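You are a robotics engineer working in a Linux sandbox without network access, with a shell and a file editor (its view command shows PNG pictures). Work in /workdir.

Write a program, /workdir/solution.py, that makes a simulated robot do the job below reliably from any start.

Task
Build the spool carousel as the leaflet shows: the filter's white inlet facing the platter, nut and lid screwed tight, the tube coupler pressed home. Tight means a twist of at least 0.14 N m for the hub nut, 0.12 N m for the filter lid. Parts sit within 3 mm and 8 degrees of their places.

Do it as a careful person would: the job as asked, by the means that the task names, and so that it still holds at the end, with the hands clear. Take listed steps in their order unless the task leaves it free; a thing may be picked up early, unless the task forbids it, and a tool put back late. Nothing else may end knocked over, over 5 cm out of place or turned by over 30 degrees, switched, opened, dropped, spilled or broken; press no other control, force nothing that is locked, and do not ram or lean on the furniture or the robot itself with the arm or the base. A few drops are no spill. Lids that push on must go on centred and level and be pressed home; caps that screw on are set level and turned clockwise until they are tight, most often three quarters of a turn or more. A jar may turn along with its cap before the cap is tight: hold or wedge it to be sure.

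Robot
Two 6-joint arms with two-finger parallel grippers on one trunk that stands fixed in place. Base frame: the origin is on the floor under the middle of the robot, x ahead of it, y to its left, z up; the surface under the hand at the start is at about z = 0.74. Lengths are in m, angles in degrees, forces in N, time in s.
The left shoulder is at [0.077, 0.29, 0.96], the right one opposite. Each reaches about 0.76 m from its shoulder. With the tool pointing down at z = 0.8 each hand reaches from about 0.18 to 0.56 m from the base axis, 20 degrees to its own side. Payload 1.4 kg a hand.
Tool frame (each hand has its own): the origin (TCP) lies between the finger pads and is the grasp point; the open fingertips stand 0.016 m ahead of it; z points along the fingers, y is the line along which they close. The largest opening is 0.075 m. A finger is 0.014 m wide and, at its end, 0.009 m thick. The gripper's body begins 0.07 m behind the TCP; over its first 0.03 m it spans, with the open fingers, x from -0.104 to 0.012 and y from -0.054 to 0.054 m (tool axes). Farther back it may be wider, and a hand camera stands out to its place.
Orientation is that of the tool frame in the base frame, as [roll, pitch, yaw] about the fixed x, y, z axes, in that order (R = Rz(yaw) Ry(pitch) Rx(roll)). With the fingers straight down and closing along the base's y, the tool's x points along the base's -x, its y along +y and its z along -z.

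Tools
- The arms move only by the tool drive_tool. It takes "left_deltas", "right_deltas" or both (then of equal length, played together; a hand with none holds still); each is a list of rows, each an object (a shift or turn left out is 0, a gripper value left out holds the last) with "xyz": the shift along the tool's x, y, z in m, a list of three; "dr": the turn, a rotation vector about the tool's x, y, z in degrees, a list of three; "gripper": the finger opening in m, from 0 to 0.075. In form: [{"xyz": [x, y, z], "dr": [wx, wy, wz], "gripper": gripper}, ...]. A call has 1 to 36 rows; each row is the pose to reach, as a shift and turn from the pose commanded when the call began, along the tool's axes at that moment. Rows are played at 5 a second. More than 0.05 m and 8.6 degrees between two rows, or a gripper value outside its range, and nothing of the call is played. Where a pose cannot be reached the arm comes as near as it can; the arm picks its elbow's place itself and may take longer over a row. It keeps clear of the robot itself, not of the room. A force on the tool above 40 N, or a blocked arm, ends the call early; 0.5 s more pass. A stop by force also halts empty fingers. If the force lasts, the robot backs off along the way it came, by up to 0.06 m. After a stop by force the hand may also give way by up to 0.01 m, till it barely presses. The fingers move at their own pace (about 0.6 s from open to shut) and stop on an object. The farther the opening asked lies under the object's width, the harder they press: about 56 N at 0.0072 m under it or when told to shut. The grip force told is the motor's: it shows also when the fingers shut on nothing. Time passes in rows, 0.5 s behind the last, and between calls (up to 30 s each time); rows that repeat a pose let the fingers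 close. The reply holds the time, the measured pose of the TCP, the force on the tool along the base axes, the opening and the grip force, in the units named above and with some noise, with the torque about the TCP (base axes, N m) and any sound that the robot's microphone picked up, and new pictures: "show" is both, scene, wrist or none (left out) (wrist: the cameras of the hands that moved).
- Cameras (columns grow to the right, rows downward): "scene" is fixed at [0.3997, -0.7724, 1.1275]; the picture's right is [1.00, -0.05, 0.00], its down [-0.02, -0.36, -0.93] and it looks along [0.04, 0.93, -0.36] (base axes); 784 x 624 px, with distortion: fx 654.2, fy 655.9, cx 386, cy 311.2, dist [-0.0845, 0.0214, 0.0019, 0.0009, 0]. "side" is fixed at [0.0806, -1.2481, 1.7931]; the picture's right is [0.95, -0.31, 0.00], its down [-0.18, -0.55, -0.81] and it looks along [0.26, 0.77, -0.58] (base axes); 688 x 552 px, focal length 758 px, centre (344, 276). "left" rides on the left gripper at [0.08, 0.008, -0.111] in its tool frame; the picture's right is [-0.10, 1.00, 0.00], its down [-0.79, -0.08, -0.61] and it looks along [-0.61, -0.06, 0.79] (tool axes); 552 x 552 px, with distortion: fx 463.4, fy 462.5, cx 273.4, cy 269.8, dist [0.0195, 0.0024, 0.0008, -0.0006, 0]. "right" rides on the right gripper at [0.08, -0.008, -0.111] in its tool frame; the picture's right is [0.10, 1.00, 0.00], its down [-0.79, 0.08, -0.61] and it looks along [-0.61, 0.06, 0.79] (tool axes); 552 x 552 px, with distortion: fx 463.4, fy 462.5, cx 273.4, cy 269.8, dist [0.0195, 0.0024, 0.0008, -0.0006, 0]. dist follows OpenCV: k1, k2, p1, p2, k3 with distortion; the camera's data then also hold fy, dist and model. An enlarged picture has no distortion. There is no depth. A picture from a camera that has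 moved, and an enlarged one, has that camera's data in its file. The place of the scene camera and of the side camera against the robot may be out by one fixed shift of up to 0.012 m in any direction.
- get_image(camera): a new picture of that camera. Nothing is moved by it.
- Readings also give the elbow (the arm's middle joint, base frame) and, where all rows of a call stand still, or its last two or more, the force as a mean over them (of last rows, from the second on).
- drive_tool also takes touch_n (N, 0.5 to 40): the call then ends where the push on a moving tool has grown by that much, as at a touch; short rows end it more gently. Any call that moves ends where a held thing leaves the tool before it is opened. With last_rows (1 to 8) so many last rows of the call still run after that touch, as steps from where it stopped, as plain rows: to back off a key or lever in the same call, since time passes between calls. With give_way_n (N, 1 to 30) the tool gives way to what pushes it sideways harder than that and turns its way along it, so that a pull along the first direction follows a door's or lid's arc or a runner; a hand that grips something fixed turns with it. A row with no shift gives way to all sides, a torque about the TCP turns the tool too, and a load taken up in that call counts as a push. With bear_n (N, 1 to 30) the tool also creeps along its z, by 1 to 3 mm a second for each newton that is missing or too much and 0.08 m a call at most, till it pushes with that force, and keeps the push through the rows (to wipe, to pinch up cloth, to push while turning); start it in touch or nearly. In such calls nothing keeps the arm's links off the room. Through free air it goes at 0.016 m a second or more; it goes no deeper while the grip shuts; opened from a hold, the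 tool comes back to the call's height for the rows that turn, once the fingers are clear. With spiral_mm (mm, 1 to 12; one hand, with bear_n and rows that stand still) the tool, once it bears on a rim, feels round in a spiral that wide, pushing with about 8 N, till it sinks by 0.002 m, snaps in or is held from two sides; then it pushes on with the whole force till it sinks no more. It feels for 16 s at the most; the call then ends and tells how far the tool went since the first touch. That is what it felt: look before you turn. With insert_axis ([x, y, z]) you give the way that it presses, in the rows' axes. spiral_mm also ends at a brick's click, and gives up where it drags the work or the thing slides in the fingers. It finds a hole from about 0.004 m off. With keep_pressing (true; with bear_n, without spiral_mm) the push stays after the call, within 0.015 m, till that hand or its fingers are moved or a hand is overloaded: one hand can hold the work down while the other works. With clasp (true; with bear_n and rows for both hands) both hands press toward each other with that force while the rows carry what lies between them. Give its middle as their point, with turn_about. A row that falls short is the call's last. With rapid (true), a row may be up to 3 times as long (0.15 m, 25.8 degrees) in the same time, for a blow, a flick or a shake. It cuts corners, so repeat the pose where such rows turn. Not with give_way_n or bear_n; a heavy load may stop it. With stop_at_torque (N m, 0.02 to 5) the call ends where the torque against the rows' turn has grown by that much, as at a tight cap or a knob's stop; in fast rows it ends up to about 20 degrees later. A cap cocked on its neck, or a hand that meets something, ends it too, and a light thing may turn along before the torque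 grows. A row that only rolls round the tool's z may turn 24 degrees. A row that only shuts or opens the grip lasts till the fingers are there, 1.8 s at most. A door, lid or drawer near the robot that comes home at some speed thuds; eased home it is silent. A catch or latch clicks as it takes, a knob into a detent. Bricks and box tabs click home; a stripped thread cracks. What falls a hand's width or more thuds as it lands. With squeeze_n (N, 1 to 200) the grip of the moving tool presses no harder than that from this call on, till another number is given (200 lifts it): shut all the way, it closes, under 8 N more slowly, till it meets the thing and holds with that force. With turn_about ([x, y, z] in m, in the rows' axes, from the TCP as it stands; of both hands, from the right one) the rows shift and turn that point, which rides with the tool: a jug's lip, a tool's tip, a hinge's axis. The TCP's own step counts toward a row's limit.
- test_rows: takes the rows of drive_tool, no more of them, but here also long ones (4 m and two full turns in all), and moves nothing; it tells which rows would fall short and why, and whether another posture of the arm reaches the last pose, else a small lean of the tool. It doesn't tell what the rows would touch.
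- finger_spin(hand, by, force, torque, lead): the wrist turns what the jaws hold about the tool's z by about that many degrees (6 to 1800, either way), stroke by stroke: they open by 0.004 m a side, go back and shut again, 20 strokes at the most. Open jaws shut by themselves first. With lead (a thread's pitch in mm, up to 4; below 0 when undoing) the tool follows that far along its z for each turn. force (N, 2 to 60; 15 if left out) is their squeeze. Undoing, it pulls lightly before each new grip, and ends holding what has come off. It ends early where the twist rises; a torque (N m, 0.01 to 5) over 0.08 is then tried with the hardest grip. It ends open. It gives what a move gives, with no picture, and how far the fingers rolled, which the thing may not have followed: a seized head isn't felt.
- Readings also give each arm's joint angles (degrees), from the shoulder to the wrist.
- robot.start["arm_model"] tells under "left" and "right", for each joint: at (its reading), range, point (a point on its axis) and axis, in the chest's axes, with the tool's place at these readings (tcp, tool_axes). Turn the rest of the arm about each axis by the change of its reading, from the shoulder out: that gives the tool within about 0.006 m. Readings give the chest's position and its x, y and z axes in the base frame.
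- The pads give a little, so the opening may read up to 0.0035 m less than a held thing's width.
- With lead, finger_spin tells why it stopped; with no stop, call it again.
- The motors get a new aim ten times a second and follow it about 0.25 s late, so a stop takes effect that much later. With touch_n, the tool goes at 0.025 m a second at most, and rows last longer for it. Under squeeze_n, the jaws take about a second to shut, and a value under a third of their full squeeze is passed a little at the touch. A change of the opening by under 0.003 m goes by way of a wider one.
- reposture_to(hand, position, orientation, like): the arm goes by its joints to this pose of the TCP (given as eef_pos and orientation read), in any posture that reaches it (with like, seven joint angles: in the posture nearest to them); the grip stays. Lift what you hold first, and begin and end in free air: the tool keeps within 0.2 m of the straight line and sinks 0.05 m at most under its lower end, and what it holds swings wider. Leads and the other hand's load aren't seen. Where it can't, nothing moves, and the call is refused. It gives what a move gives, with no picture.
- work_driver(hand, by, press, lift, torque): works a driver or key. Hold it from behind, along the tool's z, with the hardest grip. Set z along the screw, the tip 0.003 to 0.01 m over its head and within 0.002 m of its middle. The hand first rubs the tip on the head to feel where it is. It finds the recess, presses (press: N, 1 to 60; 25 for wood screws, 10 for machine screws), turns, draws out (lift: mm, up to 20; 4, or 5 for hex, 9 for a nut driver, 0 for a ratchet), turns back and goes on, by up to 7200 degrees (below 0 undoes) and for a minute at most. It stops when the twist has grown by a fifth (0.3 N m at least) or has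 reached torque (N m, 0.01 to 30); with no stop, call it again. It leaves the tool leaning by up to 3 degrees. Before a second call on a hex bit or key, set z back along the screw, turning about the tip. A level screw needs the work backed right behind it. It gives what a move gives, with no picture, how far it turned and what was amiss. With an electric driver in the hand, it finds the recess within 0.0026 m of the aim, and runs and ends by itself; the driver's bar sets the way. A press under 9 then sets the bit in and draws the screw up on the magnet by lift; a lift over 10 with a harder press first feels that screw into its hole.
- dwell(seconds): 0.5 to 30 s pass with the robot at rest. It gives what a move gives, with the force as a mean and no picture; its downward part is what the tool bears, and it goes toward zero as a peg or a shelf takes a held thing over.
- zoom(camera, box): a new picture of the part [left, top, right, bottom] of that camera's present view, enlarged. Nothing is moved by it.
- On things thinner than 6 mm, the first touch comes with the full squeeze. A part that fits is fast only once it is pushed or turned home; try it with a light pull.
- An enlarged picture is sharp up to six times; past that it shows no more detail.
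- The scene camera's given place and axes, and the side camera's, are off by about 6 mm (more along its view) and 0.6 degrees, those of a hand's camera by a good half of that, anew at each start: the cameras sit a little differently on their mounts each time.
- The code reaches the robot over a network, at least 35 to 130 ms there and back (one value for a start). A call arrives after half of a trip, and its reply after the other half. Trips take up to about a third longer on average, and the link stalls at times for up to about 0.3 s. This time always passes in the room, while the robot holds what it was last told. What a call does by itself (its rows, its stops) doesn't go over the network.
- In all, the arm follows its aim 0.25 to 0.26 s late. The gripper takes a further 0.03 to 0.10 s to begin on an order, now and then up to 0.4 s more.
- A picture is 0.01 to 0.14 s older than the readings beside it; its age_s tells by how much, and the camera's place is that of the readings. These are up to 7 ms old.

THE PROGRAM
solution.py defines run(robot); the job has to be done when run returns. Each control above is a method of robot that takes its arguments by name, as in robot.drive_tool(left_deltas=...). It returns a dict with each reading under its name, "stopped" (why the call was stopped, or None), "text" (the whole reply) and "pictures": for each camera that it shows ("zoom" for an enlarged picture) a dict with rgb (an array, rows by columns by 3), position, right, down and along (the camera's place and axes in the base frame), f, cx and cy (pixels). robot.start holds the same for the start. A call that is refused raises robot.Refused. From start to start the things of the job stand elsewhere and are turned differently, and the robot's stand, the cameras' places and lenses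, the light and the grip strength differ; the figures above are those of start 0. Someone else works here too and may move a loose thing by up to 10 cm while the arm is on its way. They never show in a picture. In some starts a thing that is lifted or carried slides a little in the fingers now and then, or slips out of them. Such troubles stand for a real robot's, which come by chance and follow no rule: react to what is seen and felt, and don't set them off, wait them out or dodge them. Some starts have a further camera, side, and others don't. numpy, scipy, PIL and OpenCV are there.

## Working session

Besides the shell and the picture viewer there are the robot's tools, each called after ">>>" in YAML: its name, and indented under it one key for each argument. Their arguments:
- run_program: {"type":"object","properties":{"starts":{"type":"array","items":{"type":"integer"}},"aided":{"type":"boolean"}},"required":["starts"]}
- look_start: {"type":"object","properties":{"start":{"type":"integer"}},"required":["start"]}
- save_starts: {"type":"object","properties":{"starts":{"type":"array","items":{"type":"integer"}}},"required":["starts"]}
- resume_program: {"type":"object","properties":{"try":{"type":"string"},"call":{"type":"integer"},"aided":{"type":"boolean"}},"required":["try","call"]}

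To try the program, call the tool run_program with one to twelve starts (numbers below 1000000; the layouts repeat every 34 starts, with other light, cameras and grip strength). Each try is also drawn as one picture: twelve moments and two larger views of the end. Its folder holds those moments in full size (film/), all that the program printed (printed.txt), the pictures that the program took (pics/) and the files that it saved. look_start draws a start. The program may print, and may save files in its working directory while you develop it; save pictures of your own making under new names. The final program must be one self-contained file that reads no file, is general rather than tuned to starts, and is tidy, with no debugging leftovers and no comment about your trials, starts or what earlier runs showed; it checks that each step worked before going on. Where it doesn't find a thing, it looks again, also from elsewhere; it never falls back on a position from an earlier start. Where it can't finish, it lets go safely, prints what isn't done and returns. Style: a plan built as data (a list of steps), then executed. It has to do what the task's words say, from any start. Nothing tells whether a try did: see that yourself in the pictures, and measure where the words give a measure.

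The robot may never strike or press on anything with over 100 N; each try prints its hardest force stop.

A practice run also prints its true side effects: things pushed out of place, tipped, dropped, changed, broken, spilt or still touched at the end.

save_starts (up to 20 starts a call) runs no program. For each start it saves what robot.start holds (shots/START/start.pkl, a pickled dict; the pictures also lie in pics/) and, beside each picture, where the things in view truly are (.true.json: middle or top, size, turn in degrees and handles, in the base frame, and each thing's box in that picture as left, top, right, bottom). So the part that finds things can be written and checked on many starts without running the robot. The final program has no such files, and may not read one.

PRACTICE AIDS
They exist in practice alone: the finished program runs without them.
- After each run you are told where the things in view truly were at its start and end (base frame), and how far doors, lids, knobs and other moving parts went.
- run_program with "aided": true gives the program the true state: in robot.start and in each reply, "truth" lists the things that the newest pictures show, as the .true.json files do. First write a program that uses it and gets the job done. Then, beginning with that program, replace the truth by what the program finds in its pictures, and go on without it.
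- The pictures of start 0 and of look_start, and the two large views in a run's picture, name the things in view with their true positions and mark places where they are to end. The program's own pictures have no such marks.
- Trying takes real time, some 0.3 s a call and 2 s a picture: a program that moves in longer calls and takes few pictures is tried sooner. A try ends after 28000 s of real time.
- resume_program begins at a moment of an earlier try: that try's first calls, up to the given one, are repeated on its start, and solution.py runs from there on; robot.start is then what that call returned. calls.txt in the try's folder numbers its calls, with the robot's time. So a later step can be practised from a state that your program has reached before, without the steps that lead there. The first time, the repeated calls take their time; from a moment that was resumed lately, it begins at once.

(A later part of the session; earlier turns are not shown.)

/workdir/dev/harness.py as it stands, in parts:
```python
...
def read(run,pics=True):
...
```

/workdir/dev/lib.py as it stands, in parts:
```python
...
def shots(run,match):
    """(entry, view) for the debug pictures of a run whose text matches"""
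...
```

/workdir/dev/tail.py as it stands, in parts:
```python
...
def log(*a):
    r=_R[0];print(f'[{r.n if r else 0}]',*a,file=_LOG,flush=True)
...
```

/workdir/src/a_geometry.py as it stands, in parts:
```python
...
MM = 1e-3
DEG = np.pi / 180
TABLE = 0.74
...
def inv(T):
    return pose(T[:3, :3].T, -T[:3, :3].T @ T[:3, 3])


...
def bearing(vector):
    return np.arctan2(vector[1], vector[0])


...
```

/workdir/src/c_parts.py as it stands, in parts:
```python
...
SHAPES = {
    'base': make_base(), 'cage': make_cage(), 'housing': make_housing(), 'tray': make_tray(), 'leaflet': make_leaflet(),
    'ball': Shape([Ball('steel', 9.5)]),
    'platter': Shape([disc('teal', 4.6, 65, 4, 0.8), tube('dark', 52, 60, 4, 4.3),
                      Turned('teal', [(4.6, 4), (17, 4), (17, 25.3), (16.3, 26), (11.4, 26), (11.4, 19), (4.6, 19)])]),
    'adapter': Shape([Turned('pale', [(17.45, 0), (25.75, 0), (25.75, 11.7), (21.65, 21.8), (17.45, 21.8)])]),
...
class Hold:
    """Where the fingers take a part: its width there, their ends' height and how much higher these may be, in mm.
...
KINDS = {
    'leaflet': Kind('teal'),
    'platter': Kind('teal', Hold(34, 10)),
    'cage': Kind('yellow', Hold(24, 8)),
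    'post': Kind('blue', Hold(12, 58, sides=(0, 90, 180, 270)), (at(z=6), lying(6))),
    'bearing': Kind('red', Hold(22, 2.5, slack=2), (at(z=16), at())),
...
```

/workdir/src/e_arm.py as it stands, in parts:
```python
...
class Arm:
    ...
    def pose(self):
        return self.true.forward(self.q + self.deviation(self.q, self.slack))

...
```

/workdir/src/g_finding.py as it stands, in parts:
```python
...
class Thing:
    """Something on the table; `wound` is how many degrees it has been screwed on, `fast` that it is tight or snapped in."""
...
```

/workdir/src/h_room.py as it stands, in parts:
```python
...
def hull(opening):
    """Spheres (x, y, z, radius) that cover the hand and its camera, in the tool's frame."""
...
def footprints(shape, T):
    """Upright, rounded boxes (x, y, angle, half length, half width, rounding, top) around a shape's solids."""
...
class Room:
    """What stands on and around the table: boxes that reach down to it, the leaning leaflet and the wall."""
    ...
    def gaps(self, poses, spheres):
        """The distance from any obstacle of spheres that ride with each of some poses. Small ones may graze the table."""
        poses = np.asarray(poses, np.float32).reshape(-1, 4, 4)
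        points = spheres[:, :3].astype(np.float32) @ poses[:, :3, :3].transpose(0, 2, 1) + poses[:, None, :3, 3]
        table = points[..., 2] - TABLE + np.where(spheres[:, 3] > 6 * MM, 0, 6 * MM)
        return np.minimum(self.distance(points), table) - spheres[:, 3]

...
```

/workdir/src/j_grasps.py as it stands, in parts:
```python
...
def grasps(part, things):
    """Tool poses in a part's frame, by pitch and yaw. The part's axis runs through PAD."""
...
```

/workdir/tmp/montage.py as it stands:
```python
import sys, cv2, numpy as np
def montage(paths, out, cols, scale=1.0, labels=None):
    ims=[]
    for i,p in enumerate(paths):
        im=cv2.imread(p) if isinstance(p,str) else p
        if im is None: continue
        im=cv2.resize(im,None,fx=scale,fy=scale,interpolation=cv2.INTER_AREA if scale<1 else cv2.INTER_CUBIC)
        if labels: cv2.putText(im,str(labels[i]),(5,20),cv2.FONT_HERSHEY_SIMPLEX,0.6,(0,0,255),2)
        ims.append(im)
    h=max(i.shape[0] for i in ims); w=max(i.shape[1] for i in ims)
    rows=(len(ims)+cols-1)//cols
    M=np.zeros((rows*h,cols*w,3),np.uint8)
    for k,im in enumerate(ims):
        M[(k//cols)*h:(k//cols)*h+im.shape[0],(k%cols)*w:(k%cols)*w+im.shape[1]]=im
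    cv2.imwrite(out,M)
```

```bash
cd /workdir; awk '/STEP nut/{f=1} /STEP post/{f=0} f' runs/033_start37/log.txt | cut -c1-150 | head -120; cat src/l_screwing.py
```

```text
[283] STEP nut t 565.7
[283] nut right 3.15 at 560 -106 760 yaw 19 pitch 20 
[287]   measure nut 0.68 0.97 50 (5.8 -6.2 -0.6 | -0.1 0.2 -1.7)
[287]   measure nut 0.27 0.86 51 (0.1 -7.0 4.4 | -20.3 1.7 11.2)
[287]   grasp 3.20 at 566 -112 759 yaw 18 pitch 20
[290]   measure nut 0.52 0.95 50 (-0.2 -1.5 -0.3 | -0.2 0.1 1.2)
[290]   measure nut 0.36 0.89 51 (-2.3 -5.4 3.4 | -15.2 -3.5 -12.6)
[290]   grasp 3.19 at 566 -114 759 yaw 19 pitch 20
[292]   down [-0.05  0.64  0.96] q3 57
[293]   shut 26.5 20.4 [-0.22  0.65  1.15]
[294]   put 2.00 at 359 129 850 yaw -257 pitch 20
[296]   held 0.66 44 (0.9 -0.8 -1.0 | 0.0 -0.2 0.2)
[296]   slid 0.94 44 (3.5 -0.6 -2.6 | 0.0 -1.1 -0.6)
[296]   base 0.95 43 (-2.0 1.6 -1.2 | 0.2 0.3 -0.0) z -1.1
[296]   close 0.89 65 (-0.0 -0.1 0.1 | 0.1 0.0 0.0)
[297]   settled [ 0.24 -0.17 20.15]
[299]   held 0.94 44 (-0.1 0.3 0.1 | 0.1 -0.1 0.4)
[299]   base 0.94 34 (-0.3 -0.2 -1.0 | -0.3 0.0 -0.0) z -1.9
[299]   close 0.93 41 (-0.0 -0.0 0.0 | 0.0 0.0 -0.0)
[299]   before [ 0.29 -0.33 21.27] q3 50
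[300]   sunk to 6: [ 0.14 -0.05 11.75] [3.9 2.2 6.3] 
[301]   bear 6 [-0.11 -0.98 11.16]
[302]   bear 3 [-0.03 -0.53 11.37]
[302]   range (np.int64(25), np.int64(-115)) [ 54.01  57.98  51.41  55.02  74.51 -47.  ]
[303]   turn 40 at -40 [-0.73 -0.27 11.65] [3.6 4.7 3.4] [-0.03  0.01  0.1 ] 
[304]   turn 80 at -80 [ 0.2  -0.01 11.38] [1.1 0.7 4.4] [ 0.02 -0.01  0.08] 
[305]   turn 115 at -115 [ 0.99  0.15 11.2 ] [-0.8 -3.4  4. ] [-0.01  0.03  0.06] 
[308]   back [0.17 0.79 1.09]
[309]   shut 0.0
[311] TROUBLE the fingers did not get hold of the nut again
[313] STEP nut t 621.1
[313]   base 0.92 36 (1.1 -0.1 1.1 | 0.1 -0.2 -0.1) z -0.8
[314]   measure nut 0.21 0.03 45 (-1.6 1.3 0.4 | 0.3 -0.9 -2.2)
[315]   base 0.91 46 (1.4 -0.4 0.3 | -0.2 -0.1 -0.1) z -0.5
[316]   measure nut 0.18 0.01 50 (-1.0 -0.8 3.1 | 1.0 0.8 20.2)
[317]   base 0.90 30 (-0.1 -0.8 0.1 | 0.2 0.1 -0.3) z -0.4
[318]   measure nut 0.19 0.22 50 (2.6 -2.4 3.0 | 1.2 -1.5 -7.2)
[319]   base 0.80 197 (0.4 -0.2 0.4 | -0.1 -0.4 0.5) z -0.0
[320]   measure nut 0.20 0.00 50 (1.0 -0.3 0.5 | -1.6 -0.4 -8.4)
[325] found nut 0.59 [323.87 165.96 768.8 ] 
[325] TROUBLE the nut did not stay in its place
[327] STEP nut t 658.3
[327] nut left 2.77 at 323 167 788 yaw -46 pitch 5 
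[329]   measure nut 0.98 0.86 38 (0.3 -0.1 -0.5 | -0.2 -0.2 -0.2)
[329]   grasp 3.33 at 325 166 788 yaw -48 pitch 5
[332]   measure nut 0.98 0.89 34 (-0.5 0.2 -0.2 | 0.1 -0.1 -0.2)
[332]   grasp 3.65 at 324 167 788 yaw -48 pitch 5
[333]   down [-0.35  0.09  0.26] q3 121
[334]   shut 26.5 20.9 [-0.33  0.89  0.36]
[335]   put 0.21 at 357 131 849 yaw 14 pitch 5
[337]   held 0.67 43 (2.5 -0.0 -0.0 | -0.2 -0.1 0.5)
[337]   slid 0.86 44 (4.3 -0.2 -1.9 | -0.1 -1.2 0.6)
[337]   base 0.95 101 (0.8 0.8 -0.4 | -0.1 -0.0 -0.1) z -0.4
[337]   close 0.94 124 (0.1 -0.0 0.0 | 0.0 -0.0 -0.1)
[338]   settled [-0.82  0.13 19.5 ]
[340]   held 0.91 45 (-0.1 0.3 -0.2 | -0.5 -0.0 -0.5)
[340]   base 1.00 55 (-0.9 0.3 -0.4 | -0.0 0.1 -0.0) z -0.7
[340]   close 1.00 55 (0.0 0.0 -0.0 | 0.0 0.0 0.0)
[340]   before [-0.13  0.13 19.65] q3 105
[341]   sunk to 6: [ 0.38  0.32 10.98] [ 0.7 -0.2  5.7] 
[342]   bear 6 [ 0.24  0.53 11.14]
[343]   bear 3 [ 0.1   0.33 11.09]
[343]   range (np.int64(75), np.int64(-160)) [ 26.59  27.87 105.46  42.74  93.09  39.18]
[344]   turn 40 at -40 [ 1.71  0.25 11.03] [ 0.7 -0.3  6.8] [ 0.   -0.03  0.08] 
[345]   turn 80 at -80 [ 2.43 -1.07 11.2 ] [ 4.  -1.4  3.9] [-0.03 -0.02  0.05] 
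[346]   turn 120 at -120 [ 1.08 -1.04 11.39] [ 3.7 -1.9  3. ] [0.   0.   0.06] 
[347]   turn 160 at -160 [-1.06 -0.83 11.54] [ 1.9 -2.7  2.2] [-0.05 -0.05  0.04] 
[351]   back [-0.64  0.8  -0.97]
[352]   shut 0.1
[354] TROUBLE the fingers did not get hold of the nut again
[356] STEP nut t 711.5
[356]   base 0.94 49 (1.0 -0.7 0.8 | 0.0 -0.1 0.1) z 0.1
[357]   measure nut 0.20 0.05 45 (-0.7 1.9 1.3 | 1.1 -2.1 -7.1)
[358]   base 0.87 210 (-0.7 -0.4 -0.5 | 0.0 0.1 0.1) z -0.5
[359]   measure nut 0.23 0.01 50 (-1.0 1.3 7.3 | -0.0 -0.1 -9.9)
[360]   base 0.86 149 (0.4 1.8 0.7 | 0.0 0.0 -0.0) z 0.2
[361]   measure nut 0.31 0.00 45 (0.5 -1.0 0.1 | -1.2 -0.6 15.8)
[362]   base 0.72 200 (-0.0 -0.8 -1.4 | 0.0 0.3 -0.8) z -1.2
[363]   measure nut 0.25 0.01 47 (-0.9 1.4 0.2 | -0.0 0.3 3.5)
[374] found nut 0.36 [376.91 176.45 767.68] 
[374] TROUBLE the nut did not stay in its place
[376] STEP nut t 761.0
[376] nut left 3.04 at 378 177 787 yaw 37 pitch -5 
[378]   measure nut 0.90 0.88 53 (0.3 0.3 -0.5 | 0.2 -0.3 0.6)
[378]   grasp 3.48 at 380 177 787 yaw 36 pitch -5
[381]   measure nut 0.95 0.88 43 (0.1 -0.3 -0.1 | 0.1 -0.1 0.0)
[381]   grasp 3.61 at 380 177 787 yaw 36 pitch -5
[382]   down [-0.44 -1.04  0.43] q3 102
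[383]   shut 27.1 21.0 [-0.55 -1.05  0.79]
[384]   put 0.05 at 360 133 848 yaw 12 pitch -5
[386]   held 0.76 50 (-0.3 0.6 -0.2 | 0.0 -0.9 -0.2)
[386]   slid 0.91 50 (0.2 0.4 -1.1 | -0.6 -1.5 -0.4)
[386]   base 0.95 133 (-0.8 -0.1 0.8 | -0.0 -0.3 0.8) z -0.4
[386]   close 0.92 142 (0.1 0.0 -0.0 | -0.0 -0.0 -0.0)
[387]   settled [-1.01  0.23 18.39]
[389]   held 0.94 50 (-0.1 -0.2 0.9 | 0.3 -0.5 0.1)
[389]   base 0.99 72 (-0.4 -0.0 -0.2 | 0.0 0.1 0.1) z -0.6
[389]   close 0.99 73 (0.0 -0.0 -0.0 | -0.0 0.0 -0.0)
[389]   before [-0.76  0.06 19.51] q3 94
[390]   sunk to 6: [0.92 0.26 6.52] [ 0.3 -0.4  2.8] 
[391]   bear 6 [2.15 0.05 6.08]
[392]   bear 3 [1.38 0.28 6.3 ]
[392]   range (np.int64(80), np.int64(-165)) [23.15 37.17 94.23 53.08 86.62 34.93]
[393]   turn 40 at -40 [ 2.19 -0.83  5.76] [-3.3  2.5  4. ] [-0.09 -0.06  0.05] 
[394]   turn 80 at -80 [ 1.82 -1.94  5.77] [ 4.6 -2.8  4.4] [-0.11  0.05  0.05] 
[395]   turn 120 at -120 [ 0.88 -2.76  5.51] [ 3.4 -2.9  3.4] [0.03 0.11 0.03] 
[396]   turn 160 at -160 [ 0.76 -1.6   5.11] [ 0.  -2.5  3.4] [-0.01  0.    0.07] 
[397]   turn 165 at -165 [ 0.2  -2.52  5.26] [ 0.8 -4.1  3.9] [ 0.11 -0.02  0.07] 
[401]   back [-0.02  0.61  0.48]
[402]   shut 27.0
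[403]   turn 205 at 11 [1.71 0.56 6.38] [-3.6  1.1  2. ] [-0.03  0.03  0.1 ] 
[404]   turn 245 at -29 [ 2.06 -0.29  6.  ] [-3.7  2.4  3.9] [-0.08 -0.07  0.08] 
[405]   turn 285 at -69 [ 1.79 -1.79  6.2 ] [ 3.4 -1.9  3. ] [0.04 0.02 0.03] 
[406]   turn 325 at -109 [ 1.29 -2.66  5.89] [ 3.4 -2.3  3.4] [-0.12  0.17  0.08] 
[407]   turn 365 at -149 [ 1.3  -0.94  5.68] [ 2.1 -4.2  3.1] [0.05 0.11 0.06] 
[408]   turn 381 at -165 [ 0.06 -2.32  5.39] [ 0.9 -2.5  2.4] [0.09 0.02 0.08] 
[412]   back [-0.55 -0.09  0.23]
[413]   shut 26.5
[414]   turn 421 at 11 [0.65 0.12 5.7 ] [-5.3  2.5  4.7] [-0.27 -0.02  0.06] 
[415]   turn 461 at -29 [ 1.09 -0.23  5.39] [-2.8  2.2  3.9] [-0.04  0.03  0.05] 


# ---------------------------------------------------------------------------------------------
# Screwing
# ---------------------------------------------------------------------------------------------

@dataclass(frozen=True)
class Thread:
    """length and pitch are in mm, twist is what counts as tight in N m, and play is how far,
    in degrees, the part that bears the thread can turn either way from its middle."""
    length: float
    pitch: float
    twist: float
    play: float = 0.0

    @property
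    def angle(self):
        return 360 * self.length / self.pitch


class Winder:
    """Turns a load on its thread, in strokes between which the fingers open and go back. Angles are in degrees."""

    WRIST_FRICTION = 0.07
    GAP = 15 * MM

    def __init__(self, load, thread, T, room):
        self.load, self.thread, self.seat, self.angle = load, thread, T @ load.held, 0.0
        self.start = load.height(T) + 0.7 * MM + self.sunk
        angles = np.arange(-240, 241, 5)
        costs = effort(load.arm, np.array([self.tool(a) for a in angles]), room, load.width + self.GAP, thread.length * MM, 0)
        barred = angles[costs > min(costs[angles == 0][0] + 3, 12)]
        self.ends = min(barred[barred > 0], default=245) - 5, max(barred[barred < 0], default=-245) + 5
        log('  range', self.ends, load.arm.q / DEG)  #DEV

    @property
    def sunk(self):
        return min(max(self.load.part.wound, 0) / self.thread.angle, 1) * self.thread.length * MM

    def tool(self, angle, height=0.0):
        return raised(self.seat, height) @ spin(angle * DEG) @ inv(self.load.held)

    def turn(self, by, force):
        """Turns clockwise (back, if `by` is negative) as far as the stroke goes. Gives the torque against that."""
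        end = np.clip(self.angle - by, *sorted(self.ends))
        self.load.push([self.tool(a) for a in np.linspace(self.angle, end, int(abs(by) / 8.1) + 2)[1:]], force)
        self.load.feel()
        self.load.part.wound += self.angle - end
        self.angle = end
        log(f'  turn {self.load.part.wound:.0f} at {end:.0f}', self.load.arm.error(self.tool(end), self.load.held[:3, 3]) / MM, self.load.arm.reading('wrist_force'), self.load.arm.reading('torque'), sound(self.load.arm))  #DEV
        return self.load.arm.reading('torque')[2]

    def stroke(self, by, force):
        """Turns like `turn`, with a new grip first if the stroke is at its end."""
        begin, end = self.ends[::int(np.sign(by))]
        if abs(self.angle - end) < 3:
            self.regrip(begin)
        return self.turn(by, force)

    def regrip(self, towards):
        """Takes a new grip, a whole number of lobes further round."""
        load, height = self.load, self.start - self.sunk
        arm, lobe = load.arm, load.part.shape.period / DEG
        back = np.trunc((towards - self.angle) / lobe) * lobe
        if back == 0:
            raise Trouble(f'there is no room to turn the {load.part.kind}')
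        arm.grip(load.width + self.GAP)
        arm.follow([self.tool(self.angle + back * t, height + 4 * MM * t) for t in eased(abs(back) / 8)], hold=1)
        self.angle += back
        T = self.tool(self.angle, height)
        arm.descend(T, 2 * MM, PAD)
        log('  back', arm.error(T, PAD) / MM)  #DEV
        if abs(arm.error(T, PAD)[2]) < 4 * MM:
            arm.grip(0, squeeze_n=load.hold.squeeze)
        log('  shut', f'{arm.width / MM:.1f}')  #DEV
        if abs(arm.width - load.width) > 3 * MM:
            raise Trouble(f'the fingers did not get hold of the {load.part.kind} again')

    def tighten(self):
        """Turns till the twist is well over what counts as tight, or stays over it. Tells whether it came to that."""
        part, thread, torques = self.load.part, self.thread, [self.WRIST_FRICTION] * 8
        while part.wound < thread.angle + 720:
            twists = (np.array(torques[-8:]) - np.percentile(torques, 30)) / thread.twist
            if twists[-1] > 3 or twists[-2:].min() > 2 or twists.min() > 1.3:
                return True
            by, force = (3, 9) if twists[-1] > 0.65 else (40, 4) if part.wound < 0.85 * thread.angle else (8, 4)
            torques.append(self.stroke(by, force))
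        return False

    def relax(self):
        """Eases off. Where there is play, turns back till no twist is left, and then to the middle of it."""
        for _ in range(8 if self.thread.play else 0):
            if self.turn(-3, 3) < 0.02:
                break
        self.turn(-self.thread.play, 0)

    def undo(self):
        part = self.load.part
        part.wound = min(part.wound, self.thread.angle)
        while part.wound > -60:
            self.stroke(-40, 0)
```

```bash
cd /workdir; python3 - <<'E'
import re,glob,numpy as np,collections
R=collections.defaultdict(list)
for d in sorted(glob.glob('runs/02[7-9]_start*')+glob.glob('runs/03[013]_start*')):
    L=open(d+'/log.txt').read().splitlines();kind=''
    for i,l in enumerate(L):
        if 'STEP' in l: kind=l.split()[2]
        if '  bear 3' in l:
            v=[float(x) for x in re.findall(r'\[([^\]]*)\]',l)[1].split()]
            s=[float(x) for x in re.findall(r'\[([^\]]*)\]',L[i-2])[1].split()]
            rest=' '.join(L[i+1:i+16])
            out='MISS' if 'MISS' in L[i+1] else 'LOST' if 'TROUBLE' in rest else 'ok'
            R[kind].append((v[2],s[2],out,d[5:].replace('_start','s')))
for k,v in R.items():
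    print(k,' '.join('%.1f%s'%(x[0],'' if x[2]=='ok' else x[2][0]) for x in sorted(v)))
E
```

```text
nut 4.8 4.8 4.9 5.4 5.4 5.4 5.5 5.6 5.6 5.6 5.7 5.7 5.9 6.0 6.0 6.0 6.0 6.1 6.2 6.3 6.3 6.3 6.3 6.3 6.4 6.4 6.5 6.5 6.6 6.6 6.6 6.6 6.6 6.7 6.7 6.7 6.7 6.8 6.8 6.9 7.0 7.0 7.2 11.1L 11.4L 11.6M 11.7M 11.8M 11.8M 12.2M 12.3M 12.7M
lid 2.3 2.3 2.5 2.5 2.5 2.5 2.5 2.6 2.6 2.8 2.9 2.9 2.9L 2.9 2.9 3.0 3.0 3.0 3.1 3.1 3.2 3.3 3.4 3.4 3.4 3.5 3.5 3.6 3.6 3.7 3.7 3.7 3.9 4.0 4.0 4.0 4.0 4.3 4.3 4.5 5.0
```

```bash
cd /workdir; awk '/STEP coupler/{f=1} f' runs/033_start100/log.txt | cut -c1-150 | head -75;  awk '/STEP coupler/{f=1} f' runs/033_start134/log.txt | cut -c1-150 | head -50
```

```text
[615] STEP coupler t 1155.0
[615] coupler right 5.75 at 501 51 761 yaw -259 pitch 30 
[617]   measure coupler 0.94 0.95 125 (-0.2 0.1 -0.2 | 2.3 -11.8 0.1)
[617]   grasp inf at 500 60 741 yaw -78 pitch -170
[617] TROUBLE there is no room to take the coupler
[619] STEP coupler t 1163.5
[623]   measure coupler 0.89 0.95 124 (0.1 -0.0 0.1 | -0.3 -0.0 0.1)
[623] coupler right 7.41 at 503 49 760 yaw -259 pitch 45 
[627]   measure coupler 0.96 0.91 130 (0.1 -0.6 0.2 | -0.1 0.0 0.1)
[627]   grasp inf at 502 58 742 yaw -78 pitch -169
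[627] TROUBLE there is no room to take the coupler
[629] STEP coupler t 1190.0
[633]   measure coupler 0.91 0.95 124 (0.1 0.1 0.1 | 0.0 0.0 -0.1)
[633] coupler right 7.43 at 502 54 763 yaw -79 pitch -20 VIA [ 0.32 -0.12]
[637]   measure coupler 0.96 0.99 130 (0.1 -0.0 0.4 | -2.3 11.8 -0.0)
[637]   grasp inf at 502 58 742 yaw -79 pitch -170
[637] TROUBLE there is no room to take the coupler
[639] STEP coupler t 1219.0
[643]   measure coupler 0.91 0.94 125 (0.3 0.1 0.1 | 2.4 -11.8 0.2)
[643] coupler right 8.18 at 501 54 763 yaw -79 pitch -20 VIA [ 0.32 -0.12]
[647]   measure coupler 0.94 0.98 130 (-0.0 -0.1 0.2 | -4.5 23.5 0.0)
[647]   grasp inf at 499 57 742 yaw -79 pitch -170
[647] TROUBLE there is no room to take the coupler
[649] STEP coupler t 1246.5
[653]   measure coupler 0.91 0.95 124 (0.2 0.0 0.1 | 4.8 -23.6 -0.3)
[653] coupler right 8.20 at 501 53 763 yaw -79 pitch -25 VIA [ 0.4  -0.14]
[657]   measure coupler 0.99 0.99 125 (0.1 -0.1 0.1 | -0.0 -0.0 -0.0)
[657]   grasp inf at 504 58 743 yaw -79 pitch -170
[657] TROUBLE there is no room to take the coupler
[659] STEP coupler t 1273.0
[663]   measure coupler 0.90 0.94 124 (-0.1 -0.0 0.2 | 0.1 -0.1 0.6)
[663] coupler right 11.50 at 502 50 761 yaw -259 pitch 45 
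[667]   measure coupler 0.93 0.90 130 (-0.4 0.9 -0.4 | -0.2 0.1 0.1)
[667]   grasp 10.94 at 501 50 761 yaw -259 pitch 45
[670]   measure coupler 0.97 0.95 131 (-0.2 -0.4 -0.3 | -0.1 0.2 -0.1)
[670]   grasp 10.50 at 501 49 761 yaw -259 pitch 45
[675]   down [1.61 1.15 2.6 ] q3 50
[676]   shut 2.2 51.3 [1.67 1.39 3.33]
[677]   put 0.76 at 230 101 918 yaw -37 pitch -45
[680]   held 0.74 19 (1.1 0.6 -0.3 | 0.1 0.4 -1.2)
[680]   slid 0.94 16 (3.9 0.5 -3.6 | -0.1 -4.2 -3.8)
[680]   base 1.00 38 (0.7 -0.6 0.3 | -0.0 0.2 -0.1) z 0.5
[680]   close 1.00 69 (0.2 0.1 -0.3 | -0.0 -0.1 0.1)
[680]   measure lid 0.91 0.93 27 (0.1 0.1 -0.0 | -0.1 0.0 0.2)
[683]   settled [ 0.31  0.14 12.64]
[685]   held 0.97 15 (0.0 -0.1 -0.1 | 0.0 0.2 0.1)
[685]   base 1.00 38 (-1.7 0.8 -0.1 | 0.0 0.0 0.2) z 0.1
[685]   close 1.00 65 (0.1 0.1 -0.2 | -0.0 -0.1 0.0)
[685]   measure lid 0.92 0.95 26 (0.0 0.1 0.0 | -0.1 0.1 -0.1)
[685]   before [ 1.98 -0.47 12.87] q3 80
[686]   sunk to 3: [ 0.17 -0.39  5.99] [1.7 0.6 2.4] 
[687]   press 3 [-0.26 -1.19  5.22] [-1.9 -3.2  3.2] 
[688]   press 7 [ 1.17 -0.97  3.38] [-2.5 -2.2  7.7] 
[689]   press 11 [-0.6  -0.32  1.52] [ 1.4  0.9 12. ] 
[690]   press 15 [ 2.78 -1.43 -3.88] [-3.2 -2.6 14.3] heard: snap
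[691]   press 19 [ 3.02 -0.99 -5.68] [ 0.  -1.1 20.6] 
[692]   eased [-2.18  1.56  0.32]
[694]   base 0.75 50 (0.7 -0.3 0.1 | -0.1 0.1 0.1) z 0.0
[695]   measure coupler 0.91 0.84 129 (0.2 -0.4 3.0 | 1.6 2.1 -5.4)
[696] END real 2233
[651] STEP coupler t 1214.9
[651] coupler right 6.82 at 500 52 761 yaw -259 pitch 30 
[653]   measure coupler 0.90 0.96 126 (-0.2 -0.4 0.1 | 2.2 -11.8 0.1)
[653]   grasp inf at 500 60 742 yaw -78 pitch -170
[653] TROUBLE there is no room to take the coupler
[655] STEP coupler t 1223.8
[659]   measure coupler 0.87 0.95 125 (-0.3 0.1 0.4 | 0.1 -0.1 0.6)
[659] coupler right 7.50 at 501 51 760 yaw -259 pitch 50 VIA [ 0.28 -0.04]
[663]   measure coupler 0.95 0.93 131 (0.1 -0.8 0.2 | -0.2 0.0 0.0)
[663]   grasp 9.13 at 500 51 761 yaw -258 pitch 45
[666]   measure coupler 0.97 0.93 131 (0.2 0.2 0.3 | -0.2 0.1 0.0)
[666]   grasp inf at 501 59 743 yaw -78 pitch -169
[666] TROUBLE there is no room to take the coupler
[668] STEP coupler t 1256.2
[672]   measure coupler 0.88 0.94 125 (0.1 -0.1 0.1 | 0.5 -0.1 -0.3)
[672] coupler left inf at 502 59 743 yaw -79 pitch -170 
[672] TROUBLE the coupler is out of reach
[674] STEP coupler t 1271.9
[676]   measure coupler 0.88 0.95 125 (-0.0 0.0 0.2 | -0.1 -0.1 -0.1)
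[676] coupler right 8.60 at 501 51 761 yaw -259 pitch 45 VIA [ 0.24 -0.1 ]
[680]   measure coupler 0.89 0.92 131 (-0.3 0.6 -0.3 | -0.2 0.0 0.2)
[680]   grasp 11.01 at 500 51 761 yaw -258 pitch 45
[683]   measure coupler 0.93 0.97 127 (0.8 -0.1 -0.4 | -0.0 0.1 -0.2)
[683]   grasp 10.82 at 501 50 761 yaw -258 pitch 45
[688]   down [1.09 0.7  2.6 ] q3 50
[689]   shut 2.4 50.8 [2.45 0.89 5.99]
[695]   down [0.57 0.94 2.31] q3 50
[696]   shut 2.7 51.2 [0.76 0.82 2.55]
[697]   put 0.64 at 250 -103 802 yaw -20 pitch -45
[699]   held 0.80 20 (0.5 -0.2 -0.3 | 0.4 0.6 0.9)
[703] coupler left 1.86 at 243 -98 767 yaw 20 pitch -15 
[707]   measure coupler 0.92 0.93 128 (0.2 0.1 0.1 | -0.1 -0.2 -1.7)
[707]   grasp 1.84 at 241 -99 767 yaw 15 pitch -15
[710]   measure coupler 0.94 0.95 129 (0.0 0.3 -0.0 | -0.1 -0.0 -0.2)
[710]   grasp 1.84 at 241 -99 767 yaw 15 pitch -15
[711]   down [-0.53  0.37  0.47] q3 77
[712]   shut 12.5 36.2 [-1.15  1.07  0.31]
[713]   put 0.41 at 223 107 906 yaw -10 pitch -15
[715]   held 0.91 110 (-0.0 0.1 0.0 | 1.3 0.4 -0.5)
[715]   base 0.66 142 (-1.0 -1.4 -0.6 | -0.1 0.0 -0.1) z 0.3
[715]   close 0.72 272 (0.3 0.0 -0.2 | -0.2 -0.1 0.0)
[715]   measure lid 0.87 0.98 54 (1.0 -0.6 -0.3 | 0.0 -0.3 0.2)
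[717]   settled [-0.75 -0.26 11.1 ]
[719]   held 0.90 117 (0.3 0.6 0.0 | 1.2 0.2 0.0)
[719]   base 0.72 143 (-0.2 -1.0 -0.1 | 0.2 0.1 -0.3) z 0.0
[719]   close 0.73 252 (0.3 -0.0 -0.1 | -0.1 -0.1 0.0)
[719]   measure lid 0.93 0.96 48 (-0.1 0.1 -0.0 | 0.0 0.0 -0.1)
[719]   before [-0.3   0.67 11.3 ] q3 111
[720]   sunk to 3: [-1.34  0.37  6.21] [0.4 1.2 3.5] 
[721]   press 3 [-0.6   0.56  5.37] [-3.2  2.1  2.4] 
```

```bash
cd /workdir/dev; export OMP_NUM_THREADS=1; cat > an56.py <<'E'
from lib import *
for e,v in shots('033_start100','^coupler'):
    if e['n'] not in (617,627,637,657,670): continue
    part=Thing('coupler',e['T']);tray=[b for a,b in e['others'] if a is SHAPES['tray']][0]
    room=Room([b for b in footprints(SHAPES['tray'],tray) if b[-1]>TABLE+7.5*MM],wall=1)
    print(e['n'],'local',(inv(tray)@part.pose)[:3,3]/MM,(inv(tray)@part.pose)[:3,2])
    for tips,op in ((25,15),(25,12),(29,15),(29,12),(32,12)):
        KINDS['coupler']=replace(KINDS['coupler'],fallen=Hold(4,tips,squeeze=40))
        P=part.pose@grasps(part,[]);ok=(abs(P[...,2,1])<.18)&(P[...,2,2]<-.6)
        sp=hull(op*MM);g=room.gaps(P[ok],sp);f=g[:,sp[:,3]<6*MM].min(1);b=g[:,sp[:,3]>6*MM].min(1)
        yaw=np.array([bearing(T[:3,1]) for T in P[ok]]);pitch=-np.arctan2(P[ok][:,2,0],-P[ok][:,2,2])/DEG
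        s=yaw<0 if yaw.min()<0<yaw.max() else yaw<yaw.mean()
        print('  ',tips,op,*['%d:%.1f/%.1f'%(p,f[m].max()/MM,b[m].max()/MM) for side in (s,~s) for p in (-30,-15,0,15,30,45) for m in [side&(abs(pitch-p)<3)] if m.any()])
E
python3 an56.py
```

```text
617 local [-12.84  -0.23  11.84] [0.98 0.22 0.  ]
   25 15 15:-2.6/23.5 30:-2.3/23.7 45:-2.1/15.6 -30:-2.4/2.2 -15:-2.5/14.0
   25 12 15:-2.3/23.4 30:-2.0/23.7 45:-1.8/15.6 -30:-2.0/2.1 -15:-2.0/14.0
   29 15 15:-0.8/24.1 30:1.5/22.0 45:1.8/14.6 -30:-0.6/3.8 -15:1.4/14.0
   29 12 15:-0.3/24.1 30:1.9/22.0 45:2.1/14.5 -30:-0.7/3.7 -15:1.7/14.0
   32 12 15:0.6/24.9 30:4.4/21.0 45:5.0/14.2 -30:-2.8/5.5 -15:3.2/14.3
627 local [-10.7    2.07  12.13] [0.98 0.22 0.01]
   25 15 15:-0.4/24.2 30:-0.1/23.3 45:0.1/15.6 -30:-0.1/3.9 -15:-0.2/14.8
   25 12 15:-0.4/24.2 30:0.2/23.1 45:0.4/15.5 -30:0.0/3.7 -15:0.1/14.7
   29 15 15:0.2/25.0 30:3.8/21.9 45:4.0/15.0 -30:-2.2/6.1 -15:3.5/15.1
   29 12 15:0.3/25.1 30:4.1/21.7 45:4.3/14.9 -30:-2.3/5.9 -15:3.9/15.0
   32 12 15:2.3/26.0 30:6.4/21.0 45:7.2/14.9 -30:-3.4/8.0 -15:2.8/15.7
637 local [-10.65   3.68  12.63] [0.98 0.21 0.01]
   25 15 15:-0.2/26.3 30:0.0/24.9 45:0.3/17.5 -30:0.0/6.1 -15:-0.0/16.9
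   25 12 15:0.1/26.2 30:0.4/24.6 45:0.6/17.2 -30:0.4/5.7 -15:0.3/16.6
   29 15 15:2.2/27.3 30:4.0/23.6 45:4.2/17.0 -30:-0.9/8.0 -15:3.7/17.2
   29 12 15:2.1/27.1 30:4.3/23.4 45:4.5/16.8 -30:-1.2/7.7 -15:4.0/16.9
   32 12 15:3.8/28.1 30:7.2/22.7 45:7.5/16.8 -30:-1.6/9.7 -15:4.4/17.6
657 local [-10.65   3.67  13.14] [0.98 0.21 0.  ]
   25 15 15:-0.2/25.0 30:0.1/23.6 45:0.2/16.1 -30:0.0/4.6 -15:-0.1/15.2
   25 12 15:0.1/25.0 30:0.4/23.5 45:0.6/15.9 -30:0.3/4.4 -15:0.2/15.1
   29 15 15:1.1/25.9 30:3.9/22.3 45:4.2/15.5 -30:-2.1/6.9 -15:3.7/15.7
   29 12 15:1.2/26.0 30:4.3/22.1 45:4.5/15.4 -30:-2.3/6.6 -15:4.0/15.5
   32 12 15:3.0/26.9 30:7.0/21.4 45:7.4/15.4 -30:-3.0/8.7 -15:3.2/16.2
670 local [-8.95  2.22 12.6 ] [0.98 0.21 0.  ]
   25 15 15:-0.0/24.9 30:1.6/22.7 45:1.9/15.4 -30:-0.2/4.8 -15:1.5/15.0
   25 12 15:0.0/24.9 30:2.0/22.6 45:2.2/15.3 -30:-0.2/4.6 -15:1.8/14.9
   29 15 15:1.5/25.9 30:5.5/21.5 45:5.8/15.1 -30:-3.2/7.3 -15:3.3/15.6
   29 12 15:1.7/26.0 30:5.7/21.4 45:6.1/15.0 -30:-3.2/7.2 -15:3.3/15.4
   32 12 15:4.0/26.6 30:8.0/20.9 45:6.9/15.1 -30:-3.3/9.0 -15:2.8/16.3
```

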